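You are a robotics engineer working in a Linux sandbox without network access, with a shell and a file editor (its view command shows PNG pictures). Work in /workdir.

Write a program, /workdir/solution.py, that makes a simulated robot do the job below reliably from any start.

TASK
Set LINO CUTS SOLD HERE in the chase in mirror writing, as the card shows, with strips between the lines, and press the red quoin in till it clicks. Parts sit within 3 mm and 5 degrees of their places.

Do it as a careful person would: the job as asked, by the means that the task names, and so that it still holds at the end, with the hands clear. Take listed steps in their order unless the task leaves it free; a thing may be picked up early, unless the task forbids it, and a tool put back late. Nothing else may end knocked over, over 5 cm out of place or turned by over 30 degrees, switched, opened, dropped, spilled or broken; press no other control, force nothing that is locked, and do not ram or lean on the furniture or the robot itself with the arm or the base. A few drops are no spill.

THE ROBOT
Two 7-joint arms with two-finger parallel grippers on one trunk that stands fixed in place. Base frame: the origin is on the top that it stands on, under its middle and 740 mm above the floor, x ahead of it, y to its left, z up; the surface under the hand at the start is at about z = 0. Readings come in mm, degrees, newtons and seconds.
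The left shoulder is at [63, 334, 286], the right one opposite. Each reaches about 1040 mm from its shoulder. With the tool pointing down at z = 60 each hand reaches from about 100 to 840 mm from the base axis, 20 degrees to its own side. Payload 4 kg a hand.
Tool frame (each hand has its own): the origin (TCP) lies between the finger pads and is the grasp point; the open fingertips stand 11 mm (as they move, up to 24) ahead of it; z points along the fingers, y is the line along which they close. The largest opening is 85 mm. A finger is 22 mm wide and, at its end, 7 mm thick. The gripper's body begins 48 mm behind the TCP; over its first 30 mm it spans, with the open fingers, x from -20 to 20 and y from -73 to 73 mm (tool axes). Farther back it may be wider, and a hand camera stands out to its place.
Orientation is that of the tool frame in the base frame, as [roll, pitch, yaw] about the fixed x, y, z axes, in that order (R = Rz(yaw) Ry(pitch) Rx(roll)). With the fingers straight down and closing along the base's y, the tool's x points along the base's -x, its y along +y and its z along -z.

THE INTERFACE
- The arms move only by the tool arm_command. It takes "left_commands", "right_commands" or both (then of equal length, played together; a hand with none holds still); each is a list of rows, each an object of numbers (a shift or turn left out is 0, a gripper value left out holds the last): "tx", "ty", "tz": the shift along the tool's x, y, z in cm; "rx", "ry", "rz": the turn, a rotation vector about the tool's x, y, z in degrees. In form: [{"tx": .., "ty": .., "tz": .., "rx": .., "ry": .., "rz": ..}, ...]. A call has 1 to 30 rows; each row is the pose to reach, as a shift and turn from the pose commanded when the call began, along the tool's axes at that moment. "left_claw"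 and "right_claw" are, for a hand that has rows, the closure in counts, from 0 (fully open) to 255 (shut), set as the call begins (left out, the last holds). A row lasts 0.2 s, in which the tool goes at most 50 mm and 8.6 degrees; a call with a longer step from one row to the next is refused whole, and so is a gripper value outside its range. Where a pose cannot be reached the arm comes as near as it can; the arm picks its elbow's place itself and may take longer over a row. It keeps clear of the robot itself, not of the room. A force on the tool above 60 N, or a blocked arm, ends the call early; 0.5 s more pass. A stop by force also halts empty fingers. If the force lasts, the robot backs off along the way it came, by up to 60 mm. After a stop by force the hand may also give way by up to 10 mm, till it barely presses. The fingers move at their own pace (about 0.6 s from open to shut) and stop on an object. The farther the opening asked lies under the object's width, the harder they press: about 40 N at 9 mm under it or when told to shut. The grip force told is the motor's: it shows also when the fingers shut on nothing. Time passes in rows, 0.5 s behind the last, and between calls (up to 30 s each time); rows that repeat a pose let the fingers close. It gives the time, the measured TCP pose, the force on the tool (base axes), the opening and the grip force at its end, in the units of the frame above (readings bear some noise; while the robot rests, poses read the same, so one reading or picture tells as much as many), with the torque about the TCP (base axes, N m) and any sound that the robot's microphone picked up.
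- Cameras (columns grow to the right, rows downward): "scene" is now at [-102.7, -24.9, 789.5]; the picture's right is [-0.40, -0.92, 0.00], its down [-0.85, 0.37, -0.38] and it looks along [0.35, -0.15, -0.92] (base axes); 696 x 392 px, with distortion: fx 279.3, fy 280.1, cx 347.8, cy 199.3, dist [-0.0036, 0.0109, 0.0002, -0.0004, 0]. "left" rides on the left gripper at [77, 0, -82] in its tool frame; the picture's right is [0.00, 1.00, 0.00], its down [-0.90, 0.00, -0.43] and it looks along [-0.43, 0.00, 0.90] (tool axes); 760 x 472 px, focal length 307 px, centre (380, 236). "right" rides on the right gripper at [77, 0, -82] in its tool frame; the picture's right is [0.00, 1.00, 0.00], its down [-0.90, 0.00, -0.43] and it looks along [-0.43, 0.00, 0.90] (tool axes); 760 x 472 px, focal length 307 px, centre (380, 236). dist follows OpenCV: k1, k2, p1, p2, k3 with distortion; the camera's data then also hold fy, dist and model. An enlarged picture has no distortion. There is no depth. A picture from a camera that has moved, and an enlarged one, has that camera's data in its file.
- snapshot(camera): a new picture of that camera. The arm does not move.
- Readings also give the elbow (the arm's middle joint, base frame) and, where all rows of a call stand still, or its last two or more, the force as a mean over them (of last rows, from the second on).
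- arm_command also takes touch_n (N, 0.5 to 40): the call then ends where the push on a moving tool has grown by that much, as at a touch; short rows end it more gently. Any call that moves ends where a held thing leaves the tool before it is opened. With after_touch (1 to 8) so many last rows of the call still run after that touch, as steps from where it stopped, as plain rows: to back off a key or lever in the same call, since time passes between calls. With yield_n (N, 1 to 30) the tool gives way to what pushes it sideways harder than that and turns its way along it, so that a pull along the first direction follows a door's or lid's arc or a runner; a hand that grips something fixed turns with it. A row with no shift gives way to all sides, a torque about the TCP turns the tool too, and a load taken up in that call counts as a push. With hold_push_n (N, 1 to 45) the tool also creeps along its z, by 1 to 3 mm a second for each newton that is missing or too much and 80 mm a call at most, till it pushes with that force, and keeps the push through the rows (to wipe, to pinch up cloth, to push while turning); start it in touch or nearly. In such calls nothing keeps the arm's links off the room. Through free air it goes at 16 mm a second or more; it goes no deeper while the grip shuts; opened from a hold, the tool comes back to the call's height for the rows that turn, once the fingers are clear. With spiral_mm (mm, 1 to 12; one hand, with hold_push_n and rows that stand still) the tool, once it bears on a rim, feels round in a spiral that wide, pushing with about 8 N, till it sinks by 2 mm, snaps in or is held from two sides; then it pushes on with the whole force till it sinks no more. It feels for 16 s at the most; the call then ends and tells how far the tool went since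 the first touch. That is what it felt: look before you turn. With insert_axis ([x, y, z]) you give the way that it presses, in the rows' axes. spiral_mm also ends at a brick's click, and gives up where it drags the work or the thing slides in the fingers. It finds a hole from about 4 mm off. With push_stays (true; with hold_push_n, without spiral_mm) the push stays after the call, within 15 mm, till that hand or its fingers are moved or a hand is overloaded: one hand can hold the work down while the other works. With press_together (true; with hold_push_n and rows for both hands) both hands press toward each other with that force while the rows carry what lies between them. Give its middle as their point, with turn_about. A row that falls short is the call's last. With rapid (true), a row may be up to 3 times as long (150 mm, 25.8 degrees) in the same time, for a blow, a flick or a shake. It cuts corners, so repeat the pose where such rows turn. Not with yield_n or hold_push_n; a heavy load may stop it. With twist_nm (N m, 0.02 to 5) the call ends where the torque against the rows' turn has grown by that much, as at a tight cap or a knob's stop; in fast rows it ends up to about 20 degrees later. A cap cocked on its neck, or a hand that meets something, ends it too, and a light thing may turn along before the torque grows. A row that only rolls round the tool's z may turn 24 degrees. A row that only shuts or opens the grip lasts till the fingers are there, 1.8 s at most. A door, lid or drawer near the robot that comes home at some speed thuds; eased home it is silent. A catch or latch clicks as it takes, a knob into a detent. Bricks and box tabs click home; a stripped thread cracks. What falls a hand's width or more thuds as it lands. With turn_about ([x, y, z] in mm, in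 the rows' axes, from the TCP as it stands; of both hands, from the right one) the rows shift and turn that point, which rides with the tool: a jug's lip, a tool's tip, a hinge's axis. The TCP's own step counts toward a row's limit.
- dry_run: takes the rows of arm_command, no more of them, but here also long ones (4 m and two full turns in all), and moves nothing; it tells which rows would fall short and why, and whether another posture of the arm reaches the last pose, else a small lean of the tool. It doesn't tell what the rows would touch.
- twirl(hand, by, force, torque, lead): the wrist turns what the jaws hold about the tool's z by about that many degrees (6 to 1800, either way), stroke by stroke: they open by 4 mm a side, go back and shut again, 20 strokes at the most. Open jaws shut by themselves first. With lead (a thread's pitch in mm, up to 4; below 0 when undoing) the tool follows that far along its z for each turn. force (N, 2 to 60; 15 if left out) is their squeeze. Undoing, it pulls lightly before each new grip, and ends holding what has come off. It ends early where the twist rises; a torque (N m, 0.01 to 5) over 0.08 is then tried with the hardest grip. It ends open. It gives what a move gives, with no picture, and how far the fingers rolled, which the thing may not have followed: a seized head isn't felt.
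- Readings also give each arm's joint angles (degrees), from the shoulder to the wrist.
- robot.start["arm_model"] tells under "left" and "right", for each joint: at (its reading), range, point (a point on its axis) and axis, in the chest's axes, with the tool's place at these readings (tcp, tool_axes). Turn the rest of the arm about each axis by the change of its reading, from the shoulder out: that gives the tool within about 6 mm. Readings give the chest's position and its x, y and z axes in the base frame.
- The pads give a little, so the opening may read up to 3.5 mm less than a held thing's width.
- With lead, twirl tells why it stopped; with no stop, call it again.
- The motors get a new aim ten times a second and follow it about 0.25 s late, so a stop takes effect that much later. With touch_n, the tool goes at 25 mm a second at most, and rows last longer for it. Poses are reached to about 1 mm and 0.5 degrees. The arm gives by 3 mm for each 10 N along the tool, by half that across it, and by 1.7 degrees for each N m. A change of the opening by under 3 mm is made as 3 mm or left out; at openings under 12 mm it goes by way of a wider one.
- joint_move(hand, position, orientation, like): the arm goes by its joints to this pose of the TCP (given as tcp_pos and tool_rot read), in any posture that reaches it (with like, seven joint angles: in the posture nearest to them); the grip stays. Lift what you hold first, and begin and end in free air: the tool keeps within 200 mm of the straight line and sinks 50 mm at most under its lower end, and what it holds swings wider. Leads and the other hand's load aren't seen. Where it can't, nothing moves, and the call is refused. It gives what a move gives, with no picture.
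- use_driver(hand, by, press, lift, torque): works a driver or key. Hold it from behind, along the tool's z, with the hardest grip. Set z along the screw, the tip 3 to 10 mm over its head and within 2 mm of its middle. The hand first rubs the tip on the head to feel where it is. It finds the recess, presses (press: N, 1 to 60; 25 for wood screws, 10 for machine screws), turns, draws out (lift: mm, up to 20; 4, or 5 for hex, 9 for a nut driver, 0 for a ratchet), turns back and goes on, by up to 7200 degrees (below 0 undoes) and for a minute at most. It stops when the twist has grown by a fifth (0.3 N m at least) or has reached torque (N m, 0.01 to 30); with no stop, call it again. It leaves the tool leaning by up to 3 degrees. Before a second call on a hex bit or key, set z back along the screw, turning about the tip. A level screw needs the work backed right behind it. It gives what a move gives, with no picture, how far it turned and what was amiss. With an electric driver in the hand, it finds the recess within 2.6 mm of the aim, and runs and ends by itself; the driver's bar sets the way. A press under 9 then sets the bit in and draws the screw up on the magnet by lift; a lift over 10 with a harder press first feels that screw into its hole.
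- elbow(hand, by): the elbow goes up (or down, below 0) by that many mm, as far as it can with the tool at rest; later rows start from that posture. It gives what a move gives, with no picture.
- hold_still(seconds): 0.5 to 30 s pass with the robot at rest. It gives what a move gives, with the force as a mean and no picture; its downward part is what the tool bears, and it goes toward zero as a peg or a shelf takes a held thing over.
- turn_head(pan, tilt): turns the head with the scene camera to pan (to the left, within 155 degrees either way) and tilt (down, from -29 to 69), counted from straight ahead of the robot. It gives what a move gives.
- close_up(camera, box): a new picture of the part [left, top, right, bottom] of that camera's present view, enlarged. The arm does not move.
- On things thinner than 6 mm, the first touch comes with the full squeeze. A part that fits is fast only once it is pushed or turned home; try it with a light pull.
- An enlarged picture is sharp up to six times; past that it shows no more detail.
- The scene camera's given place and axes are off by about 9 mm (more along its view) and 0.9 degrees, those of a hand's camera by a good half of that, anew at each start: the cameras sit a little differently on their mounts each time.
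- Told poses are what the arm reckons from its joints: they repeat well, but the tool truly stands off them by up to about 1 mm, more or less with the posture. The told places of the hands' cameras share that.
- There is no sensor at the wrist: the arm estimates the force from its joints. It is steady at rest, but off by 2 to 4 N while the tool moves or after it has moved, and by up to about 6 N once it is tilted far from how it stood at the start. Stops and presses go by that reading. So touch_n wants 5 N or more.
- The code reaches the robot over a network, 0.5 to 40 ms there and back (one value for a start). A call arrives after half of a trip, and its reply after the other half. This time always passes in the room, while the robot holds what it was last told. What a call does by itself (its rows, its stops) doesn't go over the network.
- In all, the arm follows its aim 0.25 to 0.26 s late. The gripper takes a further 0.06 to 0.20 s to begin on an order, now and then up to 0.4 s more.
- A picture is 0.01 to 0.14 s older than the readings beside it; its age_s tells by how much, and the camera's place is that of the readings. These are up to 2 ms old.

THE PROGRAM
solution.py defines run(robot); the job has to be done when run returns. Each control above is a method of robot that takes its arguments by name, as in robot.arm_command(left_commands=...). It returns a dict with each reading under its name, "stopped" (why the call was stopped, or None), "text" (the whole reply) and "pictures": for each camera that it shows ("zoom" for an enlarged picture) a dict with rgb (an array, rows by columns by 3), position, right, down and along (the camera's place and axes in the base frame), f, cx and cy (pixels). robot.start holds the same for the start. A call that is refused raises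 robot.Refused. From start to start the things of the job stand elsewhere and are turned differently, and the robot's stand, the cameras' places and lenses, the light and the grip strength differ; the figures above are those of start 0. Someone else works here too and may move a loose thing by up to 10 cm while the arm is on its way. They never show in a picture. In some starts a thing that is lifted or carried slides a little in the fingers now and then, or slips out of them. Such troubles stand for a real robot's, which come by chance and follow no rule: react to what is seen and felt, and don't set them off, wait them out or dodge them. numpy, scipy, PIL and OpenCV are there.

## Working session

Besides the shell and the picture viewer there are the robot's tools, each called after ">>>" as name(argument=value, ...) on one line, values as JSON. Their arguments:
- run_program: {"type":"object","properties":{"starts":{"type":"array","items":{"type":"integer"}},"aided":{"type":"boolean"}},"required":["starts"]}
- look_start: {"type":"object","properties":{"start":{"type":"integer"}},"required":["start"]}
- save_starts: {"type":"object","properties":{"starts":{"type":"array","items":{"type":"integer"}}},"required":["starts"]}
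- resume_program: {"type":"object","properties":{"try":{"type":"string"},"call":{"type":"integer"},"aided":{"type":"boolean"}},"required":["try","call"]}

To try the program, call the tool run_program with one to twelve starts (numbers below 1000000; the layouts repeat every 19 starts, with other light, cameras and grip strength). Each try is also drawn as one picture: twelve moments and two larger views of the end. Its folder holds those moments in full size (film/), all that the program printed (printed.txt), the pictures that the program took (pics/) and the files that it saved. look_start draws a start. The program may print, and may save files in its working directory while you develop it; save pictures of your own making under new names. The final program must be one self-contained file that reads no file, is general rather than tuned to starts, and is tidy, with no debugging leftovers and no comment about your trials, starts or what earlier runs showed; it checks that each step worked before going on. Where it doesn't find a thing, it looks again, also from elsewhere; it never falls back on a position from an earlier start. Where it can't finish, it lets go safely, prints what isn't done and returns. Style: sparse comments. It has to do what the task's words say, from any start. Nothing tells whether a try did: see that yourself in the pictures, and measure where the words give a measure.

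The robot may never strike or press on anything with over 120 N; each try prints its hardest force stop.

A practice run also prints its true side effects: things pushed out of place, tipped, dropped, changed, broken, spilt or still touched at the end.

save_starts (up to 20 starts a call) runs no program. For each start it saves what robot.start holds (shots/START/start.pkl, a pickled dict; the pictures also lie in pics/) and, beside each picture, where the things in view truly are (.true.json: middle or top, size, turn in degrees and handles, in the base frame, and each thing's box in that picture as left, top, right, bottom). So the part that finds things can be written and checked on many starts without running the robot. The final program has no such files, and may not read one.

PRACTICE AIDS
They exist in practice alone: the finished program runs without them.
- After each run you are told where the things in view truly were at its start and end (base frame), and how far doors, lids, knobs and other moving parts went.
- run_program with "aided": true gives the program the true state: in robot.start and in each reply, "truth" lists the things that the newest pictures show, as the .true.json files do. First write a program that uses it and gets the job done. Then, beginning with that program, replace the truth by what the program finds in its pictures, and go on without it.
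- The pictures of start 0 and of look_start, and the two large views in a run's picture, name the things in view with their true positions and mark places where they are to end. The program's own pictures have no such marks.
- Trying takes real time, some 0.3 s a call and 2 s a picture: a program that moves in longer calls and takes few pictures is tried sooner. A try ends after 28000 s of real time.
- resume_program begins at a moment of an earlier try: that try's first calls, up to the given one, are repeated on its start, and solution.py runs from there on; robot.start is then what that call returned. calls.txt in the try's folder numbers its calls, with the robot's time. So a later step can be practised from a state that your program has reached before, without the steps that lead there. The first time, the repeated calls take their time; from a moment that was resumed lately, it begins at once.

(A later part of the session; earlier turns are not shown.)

>>> run_program(starts=[4,5,6,8,10,11,12,14,15,16,17,18])

```text
start 4: the program ran to its end; ended at 1028 s after 569 calls; force stops 0; side effects: none; picture: runs/018_start4/film.png
truly, at the start (base frame, mm): type chase middle [281.0, -199.0, 9.0], turned -84.0 degrees; letter l block middle [275.0, -497.0, 12.0], turned -170.0 degrees; letter i block middle [236.0, -311.0, 12.0], turned -159.0 degrees; letter n block middle [195.0, -55.0, 12.0], turned 144.0 degrees; letter o block middle [412.0, -449.0, 12.0], turned -82.0 degrees; spacing strip middle [376.0, -40.0, 6.0], turned -101.0 degrees; letter c block middle [97.0, -7.0, 12.0], turned 1.0 degrees; letter u block middle [285.0, -82.0, 12.0], turned -117.0 degrees; letter t block middle [425.0, -314.0, 12.0], turned 56.0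 degrees; letter s block middle [272.0, 120.0, 12.0], turned 13.0 degrees; spacing strip middle [351.0, 142.0, 6.0], turned -76.0 degrees; letter s block middle [150.0, 171.0, 12.0], turned 81.0 degrees; letter o block middle [380.0, -525.0, 12.0], turned 176.0 degrees; letter l block middle [265.0, -574.0, 12.0], turned 140.0 degrees; letter d block middle [288.0, -341.0, 12.0], turned -129.0 degrees; spacing strip middle [344.0, -344.0, 6.0], turned -81.0 degrees
truly, at the end (base frame, mm): type chase middle [281.0, -199.0, 9.0], turned -84.0 degrees; letter l block middle [252.0, -190.0, 18.0], turned -84.0 degrees; letter i block middle [347.0, -211.0, 18.0], turned -84.0 degrees; letter n block middle [344.0, -187.0, 18.0], turned -84.0 degrees; letter o block middle [342.0, -157.0, 18.0], turned 96.0 degrees; spacing strip middle [322.0, -195.0, 12.0], turned 96.0 degrees; letter c block middle [303.0, -235.0, 18.0], turned -84.0 degrees; letter u block middle [300.0, -209.0, 18.0], turned -84.0 degrees; letter t block middle [298.0, -182.0, 18.0], turned -84.0 degrees; letter s block middle [295.0, -158.0, 18.0], turned -84.0 degrees; spacing strip middle [276.0, -200.0, 12.0], turned 96.0 degrees; letter s block middle [257.0, -241.0, 18.0], turned 96.0 degrees; letter o block middle [255.0, -216.0, 18.0], turned -84.0 degrees; letter l block middle [349.0, -231.0, 18.0], turned -84.0 degrees; letter d block middle [250.0, -165.0, 18.0], turned -84.0 degrees; spacing strip middle [231.0, -204.0, 12.0], turned 96.0 degrees
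Done: the lines are set and the quoin has clicked in.
calls 569, 884 s

start 5: the program ran to its end; ended at 290 s after 149 calls; force stops 0; side effects: none; picture: runs/018_start5/film.png
truly, at the start (base frame, mm): type chase middle [326.0, -312.0, 9.0], turned -94.0 degrees; letter l block middle [245.0, -458.0, 12.0], turned 52.0 degrees; letter n block middle [257.0, -3.0, 12.0], turned 76.0 degrees; letter o block middle [448.0, -457.0, 12.0], turned -44.0 degrees; spacing strip middle [411.0, -139.0, 6.0], turned 52.0 degrees; letter c block middle [115.0, -32.0, 12.0], turned -60.0 degrees; letter u block middle [251.0, -176.0, 12.0], turned 84.0 degrees; letter s block middle [241.0, 69.0, 12.0], turned -89.0 degrees; spacing strip middle [399.0, 43.0, 6.0], turned 132.0 degrees; letter s block middle [347.0, -40.0, 12.0], turned 68.0 degrees; letter o block middle [439.0, -513.0, 12.0], turned 58.0 degrees; letter l block middle [466.0, -587.0, 12.0], turned 79.0 degrees; spacing strip middle [379.0, -451.0, 6.0], turned -85.0 degrees; letter h block middle [315.0, -427.0, 12.0], turned 3.0 degrees; letter e block middle [356.0, -680.0, 12.0], turned 130.0 degrees; letter r block middle [458.0, -48.0, 12.0], turned -166.0 degrees
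truly, at the end (base frame, mm): type chase middle [326.0, -312.0, 9.0], turned -94.0 degrees; letter l block middle [388.0, -355.0, 18.0], turned -93.0 degrees; letter i block middle [134.0, -568.0, 12.0], turned 57.0 degrees; letter n block middle [257.0, -3.0, 12.0], turned 76.0 degrees; letter o block middle [448.0, -457.0, 12.0], turned -44.0 degrees; spacing strip middle [411.0, -139.0, 6.0], turned 52.0 degrees; letter c block middle [115.0, -32.0, 12.0], turned -60.0 degrees; letter u block middle [251.0, -176.0, 12.0], turned 84.0 degrees; letter t block middle [226.0, -700.0, 12.0], turned -144.0 degrees; letter s block middle [241.0, 69.0, 12.0], turned -89.0 degrees; spacing strip middle [399.0, 43.0, 6.0], turned 132.0 degrees; letter s block middle [347.0, -40.0, 12.0], turned 68.0 degrees; letter o block middle [439.0, -513.0, 12.0], turned 58.0 degrees; letter l block middle [466.0, -587.0, 12.0], turned 79.0 degrees; letter d block middle [162.0, -422.0, 12.0], turned 42.0 degrees; spacing strip middle [379.0, -451.0, 6.0], turned -85.0 degrees
Not done: no hand can get at the I. Not in place: I, N, O, strip, C, U, T, S, strip, S, O, L, D, strip, H, E, R, E, quoin.
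calls 149, 265 s

start 6: the program ran to its end; ended at 359 s after 197 calls; force stops 0; side effects: none; picture: runs/018_start6/film.png
truly, at the start (base frame, mm): type chase middle [326.0, 126.0, 9.0], turned -80.0 degrees; letter l block middle [199.0, -295.0, 12.0], turned 135.0 degrees; letter i block middle [146.0, -92.0, 12.0], turned -107.0 degrees; letter n block middle [381.0, 481.0, 12.0], turned 161.0 degrees; letter o block middle [297.0, -207.0, 12.0], turned 112.0 degrees; spacing strip middle [392.0, 270.0, 6.0], turned -150.0 degrees; letter c block middle [277.0, 374.0, 12.0], turned -151.0 degrees; letter u block middle [424.0, 365.0, 12.0], turned 12.0 degrees; letter t block middle [134.0, -15.0, 12.0], turned -172.0 degrees; letter s block middle [496.0, 450.0, 12.0], turned 18.0 degrees; spacing strip middle [373.0, 379.0, 6.0], turned -81.0 degrees; letter s block middle [197.0, 299.0, 12.0], turned -95.0 degrees; letter o block middle [372.0, -298.0, 12.0], turned 4.0 degrees; letter l block middle [429.0, -142.0, 12.0], turned -169.0 degrees; letter d block middle [269.0, -136.0, 12.0], turned -37.0 degrees; spacing strip middle [284.0, -44.0, 6.0], turned -17.0 degrees
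truly, at the end (base frame, mm): type chase middle [326.0, 126.0, 9.0], turned -80.0 degrees; letter l block middle [199.0, -295.0, 12.0], turned 135.0 degrees; letter i block middle [393.0, 118.0, 18.0], turned -80.0 degrees; letter n block middle [389.0, 142.0, 18.0], turned -80.0 degrees; letter o block middle [384.0, 172.0, 18.0], turned -80.0 degrees; spacing strip middle [392.0, 270.0, 6.0], turned -150.0 degrees; letter c block middle [304.0, 95.0, 21.0], turned 180.0 degrees; letter u block middle [424.0, 365.0, 12.0], turned 12.0 degrees; letter t block middle [134.0, -15.0, 12.0], turned -172.0 degrees; letter s block middle [496.0, 450.0, 12.0], turned 18.0 degrees; spacing strip middle [373.0, 379.0, 6.0], turned -81.0 degrees; letter s block middle [197.0, 299.0, 12.0], turned -95.0 degrees; letter o block middle [372.0, -298.0, 12.0], turned 4.0 degrees; letter l block middle [396.0, 99.0, 18.0], turned -80.0 degrees; letter d block middle [269.0, -136.0, 12.0], turned -37.0 degrees; spacing strip middle [367.0, 133.0, 12.0], turned 100.0 degrees
Trying again: the C slipped out of the fingers.
Not done: no hand reaches the place of the C. Not in place: C, U, T, S, strip, S, O, L, D, strip, H, E, R, E, quoin.
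calls 197, 321 s

start 8: the program ran to its end; ended at 240 s after 123 calls; force stops 0; side effects: none; picture: runs/018_start8/film.png
truly, at the start (base frame, mm): type chase middle [300.0, -138.0, 9.0], turned -88.0 degrees; letter i block middle [545.0, -381.0, 12.0], turned 59.0 degrees; letter n block middle [159.0, 141.0, 12.0], turned 72.0 degrees; letter o block middle [499.0, -328.0, 12.0], turned -75.0 degrees; spacing strip middle [414.0, 2.0, 6.0], turned -94.0 degrees; letter c block middle [140.0, 41.0, 12.0], turned 157.0 degrees; letter u block middle [357.0, -13.0, 12.0], turned 77.0 degrees; letter t block middle [189.0, -435.0, 12.0], turned 53.0 degrees; letter s block middle [334.0, 277.0, 12.0], turned -144.0 degrees; spacing strip middle [409.0, 138.0, 6.0], turned -80.0 degrees; letter s block middle [200.0, -254.0, 12.0], turned 92.0 degrees; letter o block middle [75.0, -232.0, 12.0], turned 12.0 degrees; letter l block middle [443.0, -297.0, 12.0], turned 91.0 degrees; letter d block middle [368.0, -371.0, 12.0], turned 24.0 degrees; spacing strip middle [260.0, -358.0, 6.0], turned -76.0 degrees; letter h block middle [313.0, -253.0, 12.0], turned 137.0 degrees
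truly, at the end (base frame, mm): type chase middle [300.0, -138.0, 9.0], turned -88.0 degrees; letter l block middle [136.0, -424.0, 12.0], turned -159.0 degrees; letter i block middle [545.0, -381.0, 12.0], turned 59.0 degrees; letter n block middle [159.0, 141.0, 12.0], turned 72.0 degrees; letter o block middle [272.0, -22.0, 12.0], turned 134.0 degrees; spacing strip middle [414.0, 2.0, 6.0], turned -94.0 degrees; letter c block middle [140.0, 41.0, 12.0], turned 157.0 degrees; letter u block middle [357.0, -13.0, 12.0], turned 77.0 degrees; letter t block middle [189.0, -435.0, 12.0], turned 53.0 degrees; letter s block middle [334.0, 277.0, 12.0], turned -144.0 degrees; spacing strip middle [409.0, 138.0, 6.0], turned -80.0 degrees; letter s block middle [200.0, -254.0, 12.0], turned 92.0 degrees; letter o block middle [75.0, -232.0, 12.0], turned 12.0 degrees; letter l block middle [366.0, -174.0, 18.0], turned -88.0 degrees; letter d block middle [368.0, -371.0, 12.0], turned 24.0 degrees; spacing strip middle [260.0, -358.0, 6.0], turned -76.0 degrees
Not done: no hand can get at the I. Not in place: I, N, O, strip, C, U, T, S, strip, S, O, L, D, strip, H, E, R, E, quoin.
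calls 123, 233 s

start 10: the program ran to its end; ended at 1064 s after 586 calls; force stops 0; side effects: none; picture: runs/018_start10/film.png
truly, at the start (base frame, mm): type chase middle [325.0, 84.0, 9.0], turned -95.0 degrees; letter l block middle [395.0, -47.0, 12.0], turned 71.0 degrees; letter i block middle [417.0, -222.0, 12.0], turned 170.0 degrees; letter n block middle [594.0, 377.0, 12.0], turned -164.0 degrees; letter o block middle [88.0, -153.0, 12.0], turned -172.0 degrees; spacing strip middle [325.0, 223.0, 6.0], turned -44.0 degrees; letter c block middle [293.0, 440.0, 12.0], turned -94.0 degrees; letter u block middle [289.0, 345.0, 12.0], turned 116.0 degrees; letter t block middle [145.0, -213.0, 12.0], turned 97.0 degrees; letter s block middle [202.0, 366.0, 12.0], turned -1.0 degrees; spacing strip middle [421.0, 362.0, 6.0], turned -107.0 degrees; letter s block middle [374.0, 547.0, 12.0], turned 75.0 degrees; letter o block middle [296.0, -52.0, 12.0], turned 35.0 degrees; letter l block middle [101.0, 140.0, 12.0], turned 120.0 degrees; letter d block middle [365.0, -296.0, 12.0], turned 21.0 degrees; spacing strip middle [342.0, -107.0, 6.0], turned -178.0 degrees
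truly, at the end (base frame, mm): type chase middle [325.0, 84.0, 9.0], turned -95.0 degrees; letter l block middle [386.0, 41.0, 18.0], turned -95.0 degrees; letter i block middle [388.0, 61.0, 18.0], turned -95.0 degrees; letter n block middle [390.0, 84.0, 18.0], turned 85.0 degrees; letter o block middle [296.0, 72.0, 18.0], turned 85.0 degrees; spacing strip middle [320.0, 85.0, 12.0], turned 85.0 degrees; letter c block middle [340.0, 45.0, 18.0], turned -95.0 degrees; letter u block middle [342.0, 71.0, 18.0], turned -95.0 degrees; letter t block middle [344.0, 98.0, 18.0], turned -95.0 degrees; letter s block middle [294.0, 47.0, 18.0], turned 85.0 degrees; spacing strip middle [274.0, 88.0, 12.0], turned 85.0 degrees; letter s block middle [346.0, 121.0, 18.0], turned 85.0 degrees; letter o block middle [392.0, 115.0, 18.0], turned -95.0 degrees; letter l block middle [298.0, 98.0, 18.0], turned -95.0 degrees; letter d block middle [300.0, 123.0, 18.0], turned -95.0 degrees; spacing strip middle [366.0, 80.0, 12.0], turned 85.0 degrees
Done: the lines are set and the quoin has clicked in.
calls 586, 914 s

start 11: the program ran to its end; ended at 452 s after 273 calls; force stops 0; side effects: none; picture: runs/018_start11/film.png
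truly, at the start (base frame, mm): type chase middle [316.0, -100.0, 9.0], turned -90.0 degrees; letter l block middle [155.0, 5.0, 12.0], turned -91.0 degrees; letter i block middle [305.0, -450.0, 12.0], turned 156.0 degrees; letter n block middle [445.0, 11.0, 12.0], turned 97.0 degrees; letter o block middle [353.0, -298.0, 12.0], turned 44.0 degrees; spacing strip middle [359.0, 52.0, 6.0], turned -55.0 degrees; letter c block middle [262.0, 93.0, 12.0], turned -98.0 degrees; letter u block middle [383.0, 146.0, 12.0], turned 178.0 degrees; letter t block middle [162.0, -270.0, 12.0], turned -123.0 degrees; letter s block middle [463.0, 166.0, 12.0], turned -89.0 degrees; spacing strip middle [276.0, 210.0, 6.0], turned -178.0 degrees; letter s block middle [139.0, 259.0, 12.0], turned -93.0 degrees; letter o block middle [213.0, -472.0, 12.0], turned -69.0 degrees; letter l block middle [434.0, -201.0, 12.0], turned -39.0 degrees; letter d block middle [201.0, -219.0, 12.0], turned -84.0 degrees; spacing strip middle [289.0, -249.0, 6.0], turned -92.0 degrees
truly, at the end (base frame, mm): type chase middle [316.0, -100.0, 9.0], turned -90.0 degrees; letter l block middle [155.0, 5.0, 12.0], turned -91.0 degrees; letter i block middle [381.0, -119.0, 18.0], turned -90.0 degrees; letter n block middle [381.0, -95.0, 18.0], turned -90.0 degrees; letter o block middle [381.0, -64.0, 18.0], turned -90.0 degrees; spacing strip middle [358.0, -101.0, 12.0], turned 90.0 degrees; letter c block middle [335.0, -138.0, 18.0], turned -90.0 degrees; letter u block middle [335.0, -112.0, 18.0], turned -90.0 degrees; letter t block middle [335.0, -85.0, 18.0], turned -90.0 degrees; letter s block middle [335.0, -62.0, 18.0], turned 90.0 degrees; spacing strip middle [276.0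, 210.0, 6.0], turned -178.0 degrees; letter s block middle [139.0, 259.0, 12.0], turned -93.0 degrees; letter o block middle [213.0, -472.0, 12.0], turned -69.0 degrees; letter l block middle [381.0, -139.0, 18.0], turned -90.0 degrees; letter d block middle [201.0, -219.0, 12.0], turned -84.0 degrees; spacing strip middle [296.0, -127.0, 20.0], turned -81.0 degrees
Trying again: the I slipped out of the fingers.
Trying again: the strip slipped out of the fingers.
Not done: no hand reaches the place of the strip. Not in place: strip, S, O, L, D, strip, H, E, R, E, quoin.
calls 273, 402 s

start 12: the program ran to its end; ended at 846 s after 505 calls; force stops 0; side effects: none; picture: runs/018_start12/film.png
truly, at the start (base frame, mm): type chase middle [501.0, 19.0, 9.0], turned 0.0 degrees; letter l block middle [891.0, 101.0, 12.0], turned 2.0 degrees; letter i block middle [668.0, 120.0, 12.0], turned 86.0 degrees; letter n block middle [432.0, -225.0, 12.0], turned 87.0 degrees; letter o block middle [871.0, -107.0, 12.0], turned -73.0 degrees; spacing strip middle [349.0, 42.0, 6.0], turned -173.0 degrees; letter c block middle [182.0, -88.0, 12.0], turned -91.0 degrees; letter u block middle [245.0, 56.0, 12.0], turned 94.0 degrees; letter t block middle [730.0, -84.0, 12.0], turned 14.0 degrees; letter s block middle [455.0, -146.0, 12.0], turned -13.0 degrees; spacing strip middle [215.0, -25.0, 6.0], turned -33.0 degrees; letter s block middle [190.0, 56.0, 12.0], turned 135.0 degrees; letter o block middle [614.0, -127.0, 12.0], turned -174.0 degrees; letter l block middle [292.0, -16.0, 12.0], turned 164.0 degrees; letter d block middle [600.0, -43.0, 12.0], turned -100.0 degrees; spacing strip middle [664.0, 50.0, 6.0], turned 12.0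 degrees
truly, at the end (base frame, mm): type chase middle [501.0, 19.0, 9.0], turned 0.0 degrees; letter l block middle [489.0, -9.0, 18.0], turned 0.0 degrees; letter i block middle [519.0, 83.0, 18.0], turned 0.0 degrees; letter n block middle [495.0, 83.0, 18.0], turned 0.0 degrees; letter o block middle [515.0, -9.0, 18.0], turned -180.0 degrees; spacing strip middle [501.0, 60.0, 12.0], turned -180.0 degrees; letter c block middle [539.0, 37.0, 18.0], turned 0.0 degrees; letter u block middle [512.0, 37.0, 18.0], turned 0.0 degrees; letter t block middle [486.0, 37.0, 18.0], turned 0.0 degrees; letter s block middle [462.0, 37.0, 18.0], turned -180.0 degrees; spacing strip middle [501.0, 14.0, 12.0], turned -180.0 degrees; letter s block middle [540.0, -9.0, 18.0], turned -180.0 degrees; letter o block middle [465.0, 83.0, 18.0], turned -180.0 degrees; letter l block middle [539.0, 83.0, 18.0], turned 0.0 degrees; letter d block middle [464.0, -9.0, 18.0], turned 0.0 degrees; spacing strip middle [501.0, -32.0, 12.0], turned 0.0 degrees
Done: the lines are set and the quoin has clicked in.
calls 505, 756 s

start 14: the program ran to its end; ended at 585 s after 328 calls; force stops 0; side effects: none; picture: runs/018_start14/film.png
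truly, at the start (base frame, mm): type chase middle [266.0, 150.0, 9.0], turned -90.0 degrees; letter l block middle [180.0, -117.0, 12.0], turned 114.0 degrees; letter i block middle [235.0, -120.0, 12.0], turned 131.0 degrees; letter n block middle [317.0, 390.0, 12.0], turned 147.0 degrees; letter o block middle [256.0, -242.0, 12.0], turned 110.0 degrees; spacing strip middle [324.0, 280.0, 6.0], turned -124.0 degrees; letter c block middle [200.0, -8.0, 12.0], turned 73.0 degrees; letter u block middle [281.0, 551.0, 12.0], turned 129.0 degrees; letter t block middle [398.0, -146.0, 12.0], turned 96.0 degrees; letter s block middle [419.0, 318.0, 12.0], turned 125.0 degrees; spacing strip middle [322.0, 467.0, 6.0], turned 145.0 degrees; letter s block middle [239.0, 262.0, 12.0], turned 155.0 degrees; letter o block middle [228.0, 40.0, 12.0], turned -82.0 degrees; letter l block middle [114.0, -24.0, 12.0], turned -99.0 degrees; letter d block middle [154.0, -181.0, 12.0], turned 83.0 degrees; spacing strip middle [278.0, -36.0, 6.0], turned -98.0 degrees
truly, at the end (base frame, mm): type chase middle [267.0, 150.0, 9.0], turned -90.0 degrees; letter l block middle [331.0, 111.0, 18.0], turned -90.0 degrees; letter i block middle [331.0, 132.0, 18.0], turned -90.0 degrees; letter n block middle [331.0, 156.0, 18.0], turned -90.0 degrees; letter o block middle [237.0, 139.0, 18.0], turned -89.0 degrees; spacing strip middle [308.0, 150.0, 12.0], turned -90.0 degrees; letter c block middle [285.0, 112.0, 18.0], turned -90.0 degrees; letter u block middle [285.0, 138.0, 18.0], turned -90.0 degrees; letter t block middle [285.0, 165.0, 18.0], turned -90.0 degrees; letter s block middle [239.0, 112.0, 18.0], turned -90.0 degrees; spacing strip middle [322.0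, 467.0, 6.0], turned 145.0 degrees; letter s block middle [285.0, 189.0, 18.0], turned -90.0 degrees; letter o block middle [331.0, 186.0, 18.0], turned -90.0 degrees; letter l block middle [114.0, -24.0, 12.0], turned -99.0 degrees; letter d block middle [154.0, -181.0, 12.0], turned 83.0 degrees; spacing strip middle [262.0, 152.0, 18.0], turned 90.0 degrees
Trying again: the O does not sit in its place.
Not done: no hand reaches the place of the O. Not in place: O, L, D, strip, H, E, R, E, quoin.
calls 328, 517 s

start 15: the program ran to its end; ended at 601 s after 342 calls; force stops 0; side effects: none; picture: runs/018_start15/film.png
truly, at the start (base frame, mm): type chase middle [340.0, -153.0, 9.0], turned -90.0 degrees; letter i block middle [226.0, -257.0, 12.0], turned -148.0 degrees; letter n block middle [266.0, 2.0, 12.0], turned 138.0 degrees; letter o block middle [248.0, -376.0, 12.0], turned -44.0 degrees; spacing strip middle [361.0, 31.0, 6.0], turned -102.0 degrees; letter c block middle [119.0, -127.0, 12.0], turned 79.0 degrees; letter u block middle [223.0, 61.0, 12.0], turned -102.0 degrees; letter t block middle [444.0, -273.0, 12.0], turned -120.0 degrees; letter s block middle [174.0, 134.0, 12.0], turned 152.0 degrees; spacing strip middle [382.0, 175.0, 6.0], turned 60.0 degrees; letter s block middle [205.0, 257.0, 12.0], turned -124.0 degrees; letter o block middle [331.0, -567.0, 12.0], turned 122.0 degrees; letter l block middle [457.0, -52.0, 12.0], turned -48.0 degrees; letter d block middle [345.0, -263.0, 12.0], turned 19.0 degrees; spacing strip middle [393.0, -289.0, 6.0], turned -93.0 degrees; letter h block middle [442.0, 36.0, 12.0], turned 80.0 degrees
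truly, at the end (base frame, mm): type chase middle [340.0, -153.0, 9.0], turned -90.0 degrees; letter l block middle [164.0, -557.0, 12.0], turned 144.0 degrees; letter i block middle [404.0, -172.0, 18.0], turned 90.0 degrees; letter n block middle [404.0, -148.0, 18.0], turned -90.0 degrees; letter o block middle [312.0, -168.0, 18.0], turned 90.0 degrees; spacing strip middle [381.0, -154.0, 12.0], turned 90.0 degrees; letter c block middle [358.0, -191.0, 18.0], turned -90.0 degrees; letter u block middle [358.0, -165.0, 18.0], turned -90.0 degrees; letter t block middle [358.0, -138.0, 18.0], turned -90.0 degrees; letter s block middle [358.0, -115.0, 18.0], turned -90.0 degrees; spacing strip middle [335.0, -154.0, 12.0], turned -90.0 degrees; letter s block middle [312.0, -193.0, 18.0], turned 90.0 degrees; letter o block middle [404.0, -118.0, 18.0], turned -90.0 degrees; letter l block middle [404.0, -192.0, 18.0], turned -90.0 degrees; letter d block middle [345.0, -263.0, 12.0], turned 19.0 degrees; spacing strip middle [393.0, -289.0, 6.0], turned -93.0 degrees
Not done: no hand can get at the L. Not in place: L, D, strip, H, E, R, E, quoin.
calls 342, 528 s

start 16: the program ran to its end; ended at 436 s after 235 calls; force stops 0; side effects: none; picture: runs/018_start16/film.png
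truly, at the start (base frame, mm): type chase middle [321.0, 138.0, 9.0], turned -97.0 degrees; letter l block middle [190.0, -42.0, 12.0], turned 82.0 degrees; letter i block middle [230.0, -139.0, 12.0], turned 22.0 degrees; letter n block middle [288.0, 293.0, 12.0], turned 9.0 degrees; letter o block middle [315.0, -339.0, 12.0], turned 2.0 degrees; spacing strip middle [360.0, 318.0, 6.0], turned -100.0 degrees; letter c block middle [307.0, 464.0, 12.0], turned -170.0 degrees; letter u block middle [459.0, 261.0, 12.0], turned -40.0 degrees; letter t block middle [188.0, -193.0, 12.0], turned -129.0 degrees; spacing strip middle [437.0, 434.0, 6.0], turned 55.0 degrees; letter s block middle [321.0, 403.0, 12.0], turned -71.0 degrees; letter o block middle [117.0, -139.0, 12.0], turned -111.0 degrees; letter l block middle [285.0, -31.0, 12.0], turned -18.0 degrees; letter d block middle [370.0, -292.0, 12.0], turned -179.0 degrees; spacing strip middle [432.0, -38.0, 6.0], turned 177.0 degrees; letter h block middle [234.0, 363.0, 12.0], turned -91.0 degrees
truly, at the end (base frame, mm): type chase middle [321.0, 138.0, 9.0], turned -97.0 degrees; letter l block middle [190.0, -42.0, 12.0], turned 82.0 degrees; letter i block middle [383.0, 112.0, 18.0], turned -97.0 degrees; letter n block middle [385.0, 136.0, 18.0], turned -97.0 degrees; letter o block middle [389.0, 166.0, 18.0], turned 83.0 degrees; spacing strip middle [360.0, 318.0, 6.0], turned -100.0 degrees; letter c block middle [334.0, 99.0, 18.0], turned -96.0 degrees; letter u block middle [334.0, 127.0, 18.0], turned -96.0 degrees; letter t block middle [188.0, -193.0, 12.0], turned -129.0 degrees; spacing strip middle [437.0, 434.0, 6.0], turned 55.0 degrees; letter s block middle [321.0,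 403.0, 12.0], turned -71.0 degrees; letter o block middle [117.0, -139.0, 12.0], turned -111.0 degrees; letter l block middle [380.0, 93.0, 18.0], turned -97.0 degrees; letter d block middle [370.0, -292.0, 12.0], turned -179.0 degrees; spacing strip middle [362.0, 136.0, 18.0], turned -97.0 degrees; letter h block middle [234.0, 363.0, 12.0], turned -91.0 degrees
Trying again: the U does not sit in its place.
Not done: no hand reaches the place of the U. Not in place: U, T, S, strip, S, O, L, D, strip, H, E, R, E, quoin.
calls 235, 372 s

start 17: the program ran to its end; ended at 968 s after 557 calls; force stops 0; side effects: none; picture: runs/018_start17/film.png
truly, at the start (base frame, mm): type chase middle [500.0, 16.0, 9.0], turned 0.0 degrees; letter l block middle [734.0, 116.0, 12.0], turned 24.0 degrees; letter i block middle [816.0, -104.0, 12.0], turned 167.0 degrees; letter n block middle [237.0, 188.0, 12.0], turned -61.0 degrees; letter o block middle [628.0, -135.0, 12.0], turned -157.0 degrees; spacing strip middle [363.0, 97.0, 6.0], turned 10.0 degrees; letter c block middle [322.0, -243.0, 12.0], turned 109.0 degrees; letter u block middle [156.0, -78.0, 12.0], turned -80.0 degrees; letter t block middle [933.0, -63.0, 12.0], turned 95.0 degrees; letter s block middle [252.0, 111.0, 12.0], turned 151.0 degrees; spacing strip middle [246.0, -26.0, 6.0], turned -69.0 degrees; letter s block middle [507.0, -205.0, 12.0], turned 21.0 degrees; letter o block middle [681.0, -36.0, 12.0], turned -80.0 degrees; letter l block middle [344.0, -161.0, 12.0], turned 46.0 degrees; letter d block middle [747.0, -63.0, 12.0], turned -102.0 degrees; spacing strip middle [630.0, 58.0, 6.0], turned -31.0 degrees
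truly, at the end (base frame, mm): type chase middle [500.0, 16.0, 9.0], turned 0.0 degrees; letter l block middle [489.0, -11.0, 18.0], turned 0.0 degrees; letter i block middle [518.0, 81.0, 18.0], turned -180.0 degrees; letter n block middle [494.0, 81.0, 18.0], turned -180.0 degrees; letter o block middle [464.0, 81.0, 18.0], turned -180.0 degrees; spacing strip middle [501.0, 58.0, 12.0], turned 0.0 degrees; letter c block middle [538.0, 35.0, 18.0], turned 0.0 degrees; letter u block middle [512.0, 35.0, 18.0], turned 0.0 degrees; letter t block middle [485.0, 35.0, 18.0], turned 0.0 degrees; letter s block middle [540.0, -11.0, 18.0], turned 0.0 degrees; spacing strip middle [501.0, 12.0, 12.0], turned 180.0 degrees; letter s block middle [462.0, 35.0, 18.0], turned 0.0 degrees; letter o block middle [515.0, -11.0, 18.0], turned 180.0 degrees; letter l block middle [538.0, 81.0, 18.0], turned 0.0 degrees; letter d block middle [464.0, -11.0, 18.0], turned 0.0 degrees; spacing strip middle [501.0, -34.0, 12.0], turned 180.0 degrees
Done: the lines are set and the quoin has clicked in.
calls 557, 840 s

start 18: the program ran to its end; ended at 1286 s after 827 calls; force stops 0; side effects: none; picture: runs/018_start18/film.png
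truly, at the start (base frame, mm): type chase middle [300.0, -41.0, 9.0], turned -54.0 degrees; letter l block middle [304.0, -367.0, 12.0], turned 47.0 degrees; letter i block middle [508.0, -237.0, 12.0], turned 117.0 degrees; letter n block middle [108.0, -170.0, 12.0], turned -142.0 degrees; letter o block middle [392.0, -455.0, 12.0], turned 97.0 degrees; spacing strip middle [223.0, 96.0, 6.0], turned -45.0 degrees; letter c block middle [80.0, -44.0, 12.0], turned -56.0 degrees; letter u block middle [180.0, 51.0, 12.0], turned -132.0 degrees; letter t block middle [483.0, -78.0, 12.0], turned 82.0 degrees; letter s block middle [107.0, 91.0, 12.0], turned -49.0 degrees; spacing strip middle [179.0, 214.0, 6.0], turned -134.0 degrees; letter s block middle [14.0, 113.0, 12.0], turned -101.0 degrees; letter o block middle [607.0, -175.0, 12.0], turned 57.0 degrees; letter l block middle [342.0, -234.0, 12.0], turned -28.0 degrees; letter d block middle [354.0, -298.0, 12.0], turned 136.0 degrees; spacing strip middle [464.0, -156.0, 6.0], turned -39.0 degrees
truly, at the end (base frame, mm): type chase middle [300.0, -41.0, 9.0], turned -54.0 degrees; letter l block middle [271.0, -48.0, 18.0], turned -54.0 degrees; letter i block middle [363.0, -18.0, 18.0], turned -54.0 degrees; letter n block middle [349.0, 1.0, 18.0], turned 126.0 degrees; letter o block middle [286.0, -69.0, 18.0], turned -54.0 degrees; spacing strip middle [296.0, -43.0, 12.0], turned 126.0 degrees; letter c block middle [337.0, -61.0, 18.0], turned -54.0 degrees; letter u block middle [322.0, -39.0, 18.0], turned -54.0 degrees; letter t block middle [306.0, -18.0, 18.0], turned -54.0 degrees; letter s block middle [301.0, -89.0, 18.0], turned -54.0 degrees; spacing strip middle [259.0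, -71.0, 12.0], turned 126.0 degrees; letter s block middle [293.0, 1.0, 18.0], turned -54.0 degrees; letter o block middle [331.0, 26.0, 18.0], turned -54.0 degrees; letter l block middle [375.0, -34.0, 18.0], turned -54.0 degrees; letter d block middle [256.0, -27.0, 18.0], turned -54.0 degrees; spacing strip middle [334.0, -17.0, 12.0], turned 126.0 degrees
Trying again: the S slipped out of the fingers.
Trying again: the L slipped out of the fingers.
Trying again: the right hand finds no free way.
Done: the lines are set and the quoin has clicked in.
calls 827, 1098 s
```

```bash
cd /workdir; awk '/place strip/{c++} c>=2' runs/018_start14/log.txt | head -42 | cut -c1-230; echo; awk '/place strip/{c++} c>=1' runs/018_start16/log.txt | head -32 | cut -c1-230
```

```text
[248 391s] place strip
[249 391s]   HELD first strip [ 1.5   0.25  0.   -0.    0.    0.47] [0.9]
[250 393s]     r 5  [278.4, -35.2, 71.0] [179.9, -0.3, -97.6] F [-1.6, 0.7, 0.1] gap 16.0 q [  70   31   24  120  -22   33 -129] 
[251 395s]     r 14  [259.0, 63.0, 70.1] [179.9, -0.2, -0.3] F [-0.7, -0.7, 0.4] gap 16.0 q [ 61  36  -4 106   4  38 -67] 
[252 398s]     r 14  [240.8, 154.9, 70.1] [179.8, -0.3, 89.9] F [-0.7, -1.0, 1.2] gap 16.0 q [ 54  46 -27  90  26  50   0] 
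[253 400s]     elbow [65 43 -7 90  7 47 15] [240.5, 155.1, 70.3] 
[255 401s]   HELD later strip [ 0.06  0.31  0.23  0.15  0.   -0.08] [0.88, 0.82, 0.9, 0.9, 0.9, 0.43, 0.43, 0.43]
[256 402s]     r 3  [243.2, 154.8, 60.3] [-179.7, -0.3, 90.3] F [-0.8, 0.6, 0.8] gap 16.0 q [64 44 -8 90  7 46 16] 
[257 406s]     r 20 {'touch_n': 12} [243.3, 152.7, 39.4] [179.9, -1.0, 90.2] F [-1.7, -1.9, 8.8] gap 16.0 q [64 46 -7 92  8 42 15] 
[258 407s]     r 3 {'right_claw': 184} [243.4, 152.6, 39.3] [179.9, -1.0, 90.2] F [-1.5, 0.3, 0.8] gap 24.0 q [64 46 -7 92  8 42 15] 
[259 408s]     r 4  [242.7, 152.4, 65.3] [179.9, -0.5, 90.2] F [-0.2, 0.5, 0.2] gap 24.0 q [64 44 -8 91  7 46 15] 
[260 409s]     r 5 {'right_claw': 255} [221.0, 150.1, 57.3] [179.8, -0.5, 90.2] F [-0.6, 1.2, 0.1] gap 0.0 q [67 43 -8 93  8 44 13] 
[261 414s]     r 13 {'touch_n': 10} [240.9, 150.7, 36.8] [179.9, -0.5, 90.2] F [-1.0, -1.1, 1.3] gap 0.0 q [65 46 -8 92  8 42 14] 
[262 418s]     r 10 {'touch_n': 8} [241.7, 151.0, 37.6] [-179.7, -0.4, 90.4] F [-2.1, -1.4, 1.2] gap 0.0 q [64 46 -8 92  8 42 15] {'stopped': "stopped in row 10 (right hand): the force on the tool changed by as much as was asked; 
[263 421s]     r 11 {'touch_n': 25} [233.5, 150.9, 79.1] [179.9, -0.4, 90.0] F [-0.6, -0.9, -0.4] gap 0.0 q [65 42 -8 91  8 47 14] 
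[264 421s]   SET strip [-0. -0. -0.] 0 
[264 421s] approach left S [420.4 319.9   0.  126.3] tool [422. 318.  37. 126.   0.   0.] open 54
[265 424s]     r 18  [512.9, -350.8, 230.3] [-180.0, -0.4, 52.6] F [-0.8, 1.5, 0.9] gap 0.0 q [ 1 23  6 92 -3 65 58] 
[266 427s]     r 18  [159.2, -716.1, 379.3] [179.7, -0.4, 14.6] F [-0.2, -0.1, 0.7] gap 0.0 q [-48  12  37  81  -8  89  99] 
[267 430s]     l 20 {'left_claw': 94} [423.2, 318.5, 78.0] [-179.9, 0.2, -53.9] F [0.5, 1.3, -0.1] gap 54.0 q [  2  28   0 120   0  31  52] 
[268 431s] approach -> True [419.  319.8   0.  125.6]
[269 432s]     l 3  [421.7, 318.8, 64.6] [-179.9, 0.1, -54.3] F [-0.4, 0.8, 1.3] gap 54.0 q [  1  30   0 121   1  29  52] 
[270 433s]     l 8 {'touch_n': 8} [421.2, 318.8, 36.8] [-179.9, 0.1, -54.3] F [-0.9, -0.2, 0.8] gap 54.0 q [  1  34   0 122   1  24  52] 
[271 434s]     l 3 {'left_claw': 201} [421.2, 318.8, 36.8] [-179.9, 0.1, -54.3] F [-1.0, -0.2, 0.7] gap 30.0 q [  2  34   0 122   1  24  52] 
[271 434s] place S
[272 435s]   HELD first S [ 0.75 -2.04  0.   -0.    0.   -0.1 ] [0.84]
[273 436s]     l 5  [421.1, 318.6, 79.5] [-179.9, 0.1, -54.3] F [-0.3, 0.7, -0.8] gap 30.0 q [  1  28  -1 121   1  31  52] 
[274 439s]     l 11  [325.0, 212.9, 79.0] [-179.9, 0.2, 22.0] F [0.3, 1.0, -0.6] gap 30.0 q [ 41  23  23 134 -20  26 -24] 
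[275 442s]     l 11  [237.3, 117.7, 78.3] [-180.0, 0.4, 90.8] F [-0.3, 1.6, -0.7] gap 30.0 q [  82   25   43  137  -37   29 -100] 
[276 443s]     elbow [  78   24   36  137  -32   27 -105] [237.5, 117.7, 78.3] 
[278 444s]   HELD later S [ 0.06  0.34  0.28  0.14 -0.29 -0.  ] [0.9, 0.91, 0.79, 0.27, 0.13, 0.11, 0.06, 0.0]
[279 445s]     l 3  [236.4, 116.8, 66.9] [179.9, -0.2, 90.2] F [0.3, -0.4, 1.5] gap 30.0 q [  76   26   34  137  -35   25 -103] 
[280 450s]     l 17 {'touch_n': 12} [238.7, 114.0, 43.9] [179.9, -0.3, 90.2] F [-2.8, 4.9, 8.1] gap 30.0 q [ 71  30  28 137 -40  21 -98] 
[281 452s]     l 3 {'left_claw': 142} [238.6, 114.1, 43.9] [179.9, -0.2, 90.2] F [-0.4, 2.8, 0.3] gap 38.0 q [ 71  30  27 138 -41  20 -98] 
[282 453s]     l 3  [239.7, 113.6, 64.9] [179.9, -0.1, 90.2] F [-0.6, 0.2, 0.3] gap 38.0 q [  76   26   33  136  -35   25 -103] 
[283 454s]   SET S [-0.45 -0.4   0.84] 0.83 
[283 454s] approach left O [ 257.1 -243.1    0.   111. ] tool [ 257. -243.   37.  111.   -0.   -0.] open 54
[284 455s]     elbow [  67   25   22  136  -24   22 -114] [239.7, 113.6, 64.5] 
[285 456s]     l 12 {'left_claw': 94} [248.9, -72.6, 72.2] [-180.0, -0.2, 6.8] F [-0.1, 0.8, 0.1] gap 54.0 q [ 66  36   2 105  -2  39 -70] 
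[286 458s]     l 12 {'left_claw': 94} [257.2, -243.1, 78.5] [179.9, 0.2, -69.0] F [-0.8, 0.4, 0.9] gap 54.0 q [ 63  54 -17  67  16  62 -12] 
[287 459s] approach -> True [ 256.8 -240.     0.   110.4]
[288 460s]     l 3  [257.6, -240.3, 64.8] [179.9, 0.0, -69.5] F [0.0, 1.2, 0.8] gap 54.0 q [ 63  54 -17  68  16  60 -11] 

[157 255s] place strip
[158 255s]   HELD first strip [1.08 0.78 0.   0.   0.   0.01] [0.87]
[159 256s]     r 5  [428.7, -39.5, 71.1] [179.9, 0.0, -3.0] F [1.3, 0.6, -0.8] gap 15.9 q [ 49  39  17 101 -16  43 -27] 
[160 259s]     r 14  [339.5, 137.0, 70.8] [179.9, 0.0, 83.7] F [0.6, -0.4, -1.3] gap 15.9 q [56 46 -6 84  6 51 20] 
[162 260s]   HELD later strip [-0.02 -0.32  0.53 -0.12  0.02 -0.01] [0.88, 0.88, 0.77, 0.88, 0.9, 0.78, 0.39, 0.38]
[163 263s]     r 3  [342.5, 135.9, 60.6] [179.9, 0.0, 83.6] F [0.5, 0.9, -0.6] gap 15.9 q [55 47 -6 84  6 50 20] 
[164 267s]     r 20 {'touch_n': 12} [343.1, 134.4, 39.6] [179.6, -0.4, 83.9] F [-0.5, -2.1, 9.3] gap 15.9 q [55 48 -6 85  6 46 20] 
[165 268s]     r 3 {'right_claw': 184} [343.2, 134.1, 39.6] [179.6, -0.4, 83.9] F [1.2, 1.2, 1.0] gap 24.1 q [55 48 -6 85  6 46 20] 
[166 269s]     r 4  [342.3, 134.1, 66.1] [179.8, -0.1, 83.6] F [0.8, -0.9, -0.7] gap 24.1 q [55 46 -6 84  6 50 20] 
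[167 270s]     r 5 {'right_claw': 255} [320.7, 136.1, 57.9] [179.8, -0.1, 83.6] F [0.9, -1.2, 0.5] gap 0.0 q [57 46 -6 87  6 48 18] 
[168 273s]     r 13 {'touch_n': 10} [340.5, 133.7, 36.1] [179.9, -0.1, 83.6] F [-0.8, 0.2, 0.1] gap 0.0 q [55 49 -6 85  6 46 20] 
[169 276s]     r 10 {'touch_n': 8} [341.8, 134.5, 36.7] [179.9, -0.1, 83.6] F [-2.4, 0.7, -0.3] gap 0.0 q [55 49 -6 85  6 46 20] {'stopped': "stopped in row 9 (right hand): the force on the tool changed by as much as was asked; th
[170 278s]     r 11 {'touch_n': 25} [332.8, 135.3, 78.6] [179.8, -0.1, 83.6] F [-1.5, -0.4, 0.0] gap 0.0 q [56 45 -7 84  6 51 19] 
[171 279s]   SET strip [0. 0. 0.] 0 
[171 279s] approach left C [ 308.   465.1    0.  -169.4] tool [ 309.  465.   37. -169.   -0.    0.] open 54
[172 282s]     r 18  [525.6, -393.4, 229.7] [179.9, -0.2, 49.4] F [-1.5, -1.8, -0.2] gap 0.0 q [-5 25  5 88 -2 66 60] 
[173 284s]     r 17  [162.9, -716.9, 381.1] [-179.9, -0.3, 15.2] F [-0.8, 0.4, -0.5] gap 0.0 q [-51  12  32  80  -7  89  98] 
[174 287s]     l 14 {'left_claw': 94} [307.8, 466.4, 77.6] [-179.8, 0.4, 10.5] F [-0.2, 1.3, 1.4] gap 53.9 q [-43  24 -18 134  18  25  -1] 
[175 287s] approach -> True [ 306.9  464.3    0.  -168.6]
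[176 288s]     l 3  [307.2, 465.8, 63.5] [-179.9, 0.0, 11.5] F [0.0, 0.8, 1.4] gap 53.9 q [-41  26 -16 135  19  21  -3] 
[177 289s]     l 8 {'touch_n': 8} [306.9, 465.4, 35.9] [180.0, 0.0, 11.6] F [-0.5, 0.0, 1.5] gap 53.9 q [-37  30 -11 136  22  14  -6] 
[178 291s]     l 3 {'left_claw': 201} [306.9, 465.4, 36.0] [-179.9, 0.0, 11.6] F [-0.4, 0.2, 1.6] gap 29.9 q [-37  30 -11 136  22  14  -6] 
[178 291s] place C
[179 291s]   HELD first C [ 0.64 -0.86  0.    0.    0.   -0.02] [0.85]
[180 293s]     l 5  [306.9, 465.0, 77.7] [-179.9, 0.0, 11.6] F [-0.5, 0.1, 0.2] gap 29.9 q [-43  23 -18 134  17  24  -1] 
[181 296s]     l 13  [330.5, 100.8, 76.8] [-179.6, -0.1, 83.7] F [0.0, 0.6, 1.8] gap 29.9 q [  45   28    7  122   -7   31 -117] 
[183 298s]   HELD later C [-0.08 -0.39  0.01 -0.2  -0.02 -0.  ] [0.81, 0.79, 0.5, 0.38, 0.08, 0.11, 0.13, 0.08]
[184 299s]     l 3  [331.6, 103.0, 64.8] [-180.0, -0.2, 83.7] F [-0.3, 0.9, 2.1] gap 29.9 q [  45   29    7  123   -7   28 -117] 
[185 303s]     l 17 {'touch_n': 12} [334.6, 99.3, 43.9] [179.7, -0.3, 83.6] F [-3.8, 2.4, 10.0] gap 29.9 q [  45   33    6  123   -8   25 -116] 
[186 305s]     l 3 {'left_claw': 142} [334.5, 99.3, 44.0] [179.7, -0.3, 83.6] F [-2.1, 1.1, 1.8] gap 38.0 q [  45   33    6  123   -8   25 -116] 
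[187 306s]     l 3  [334.4, 99.3, 63.8] [-179.8, -0.2, 83.6] F [0.3, 0.9, -0.5] gap 38.0 q [  45   30    7  122   -7   29 -116] 
[188 307s]   SET C [-0.75 -0.49  0.4 ] 0.8 
```

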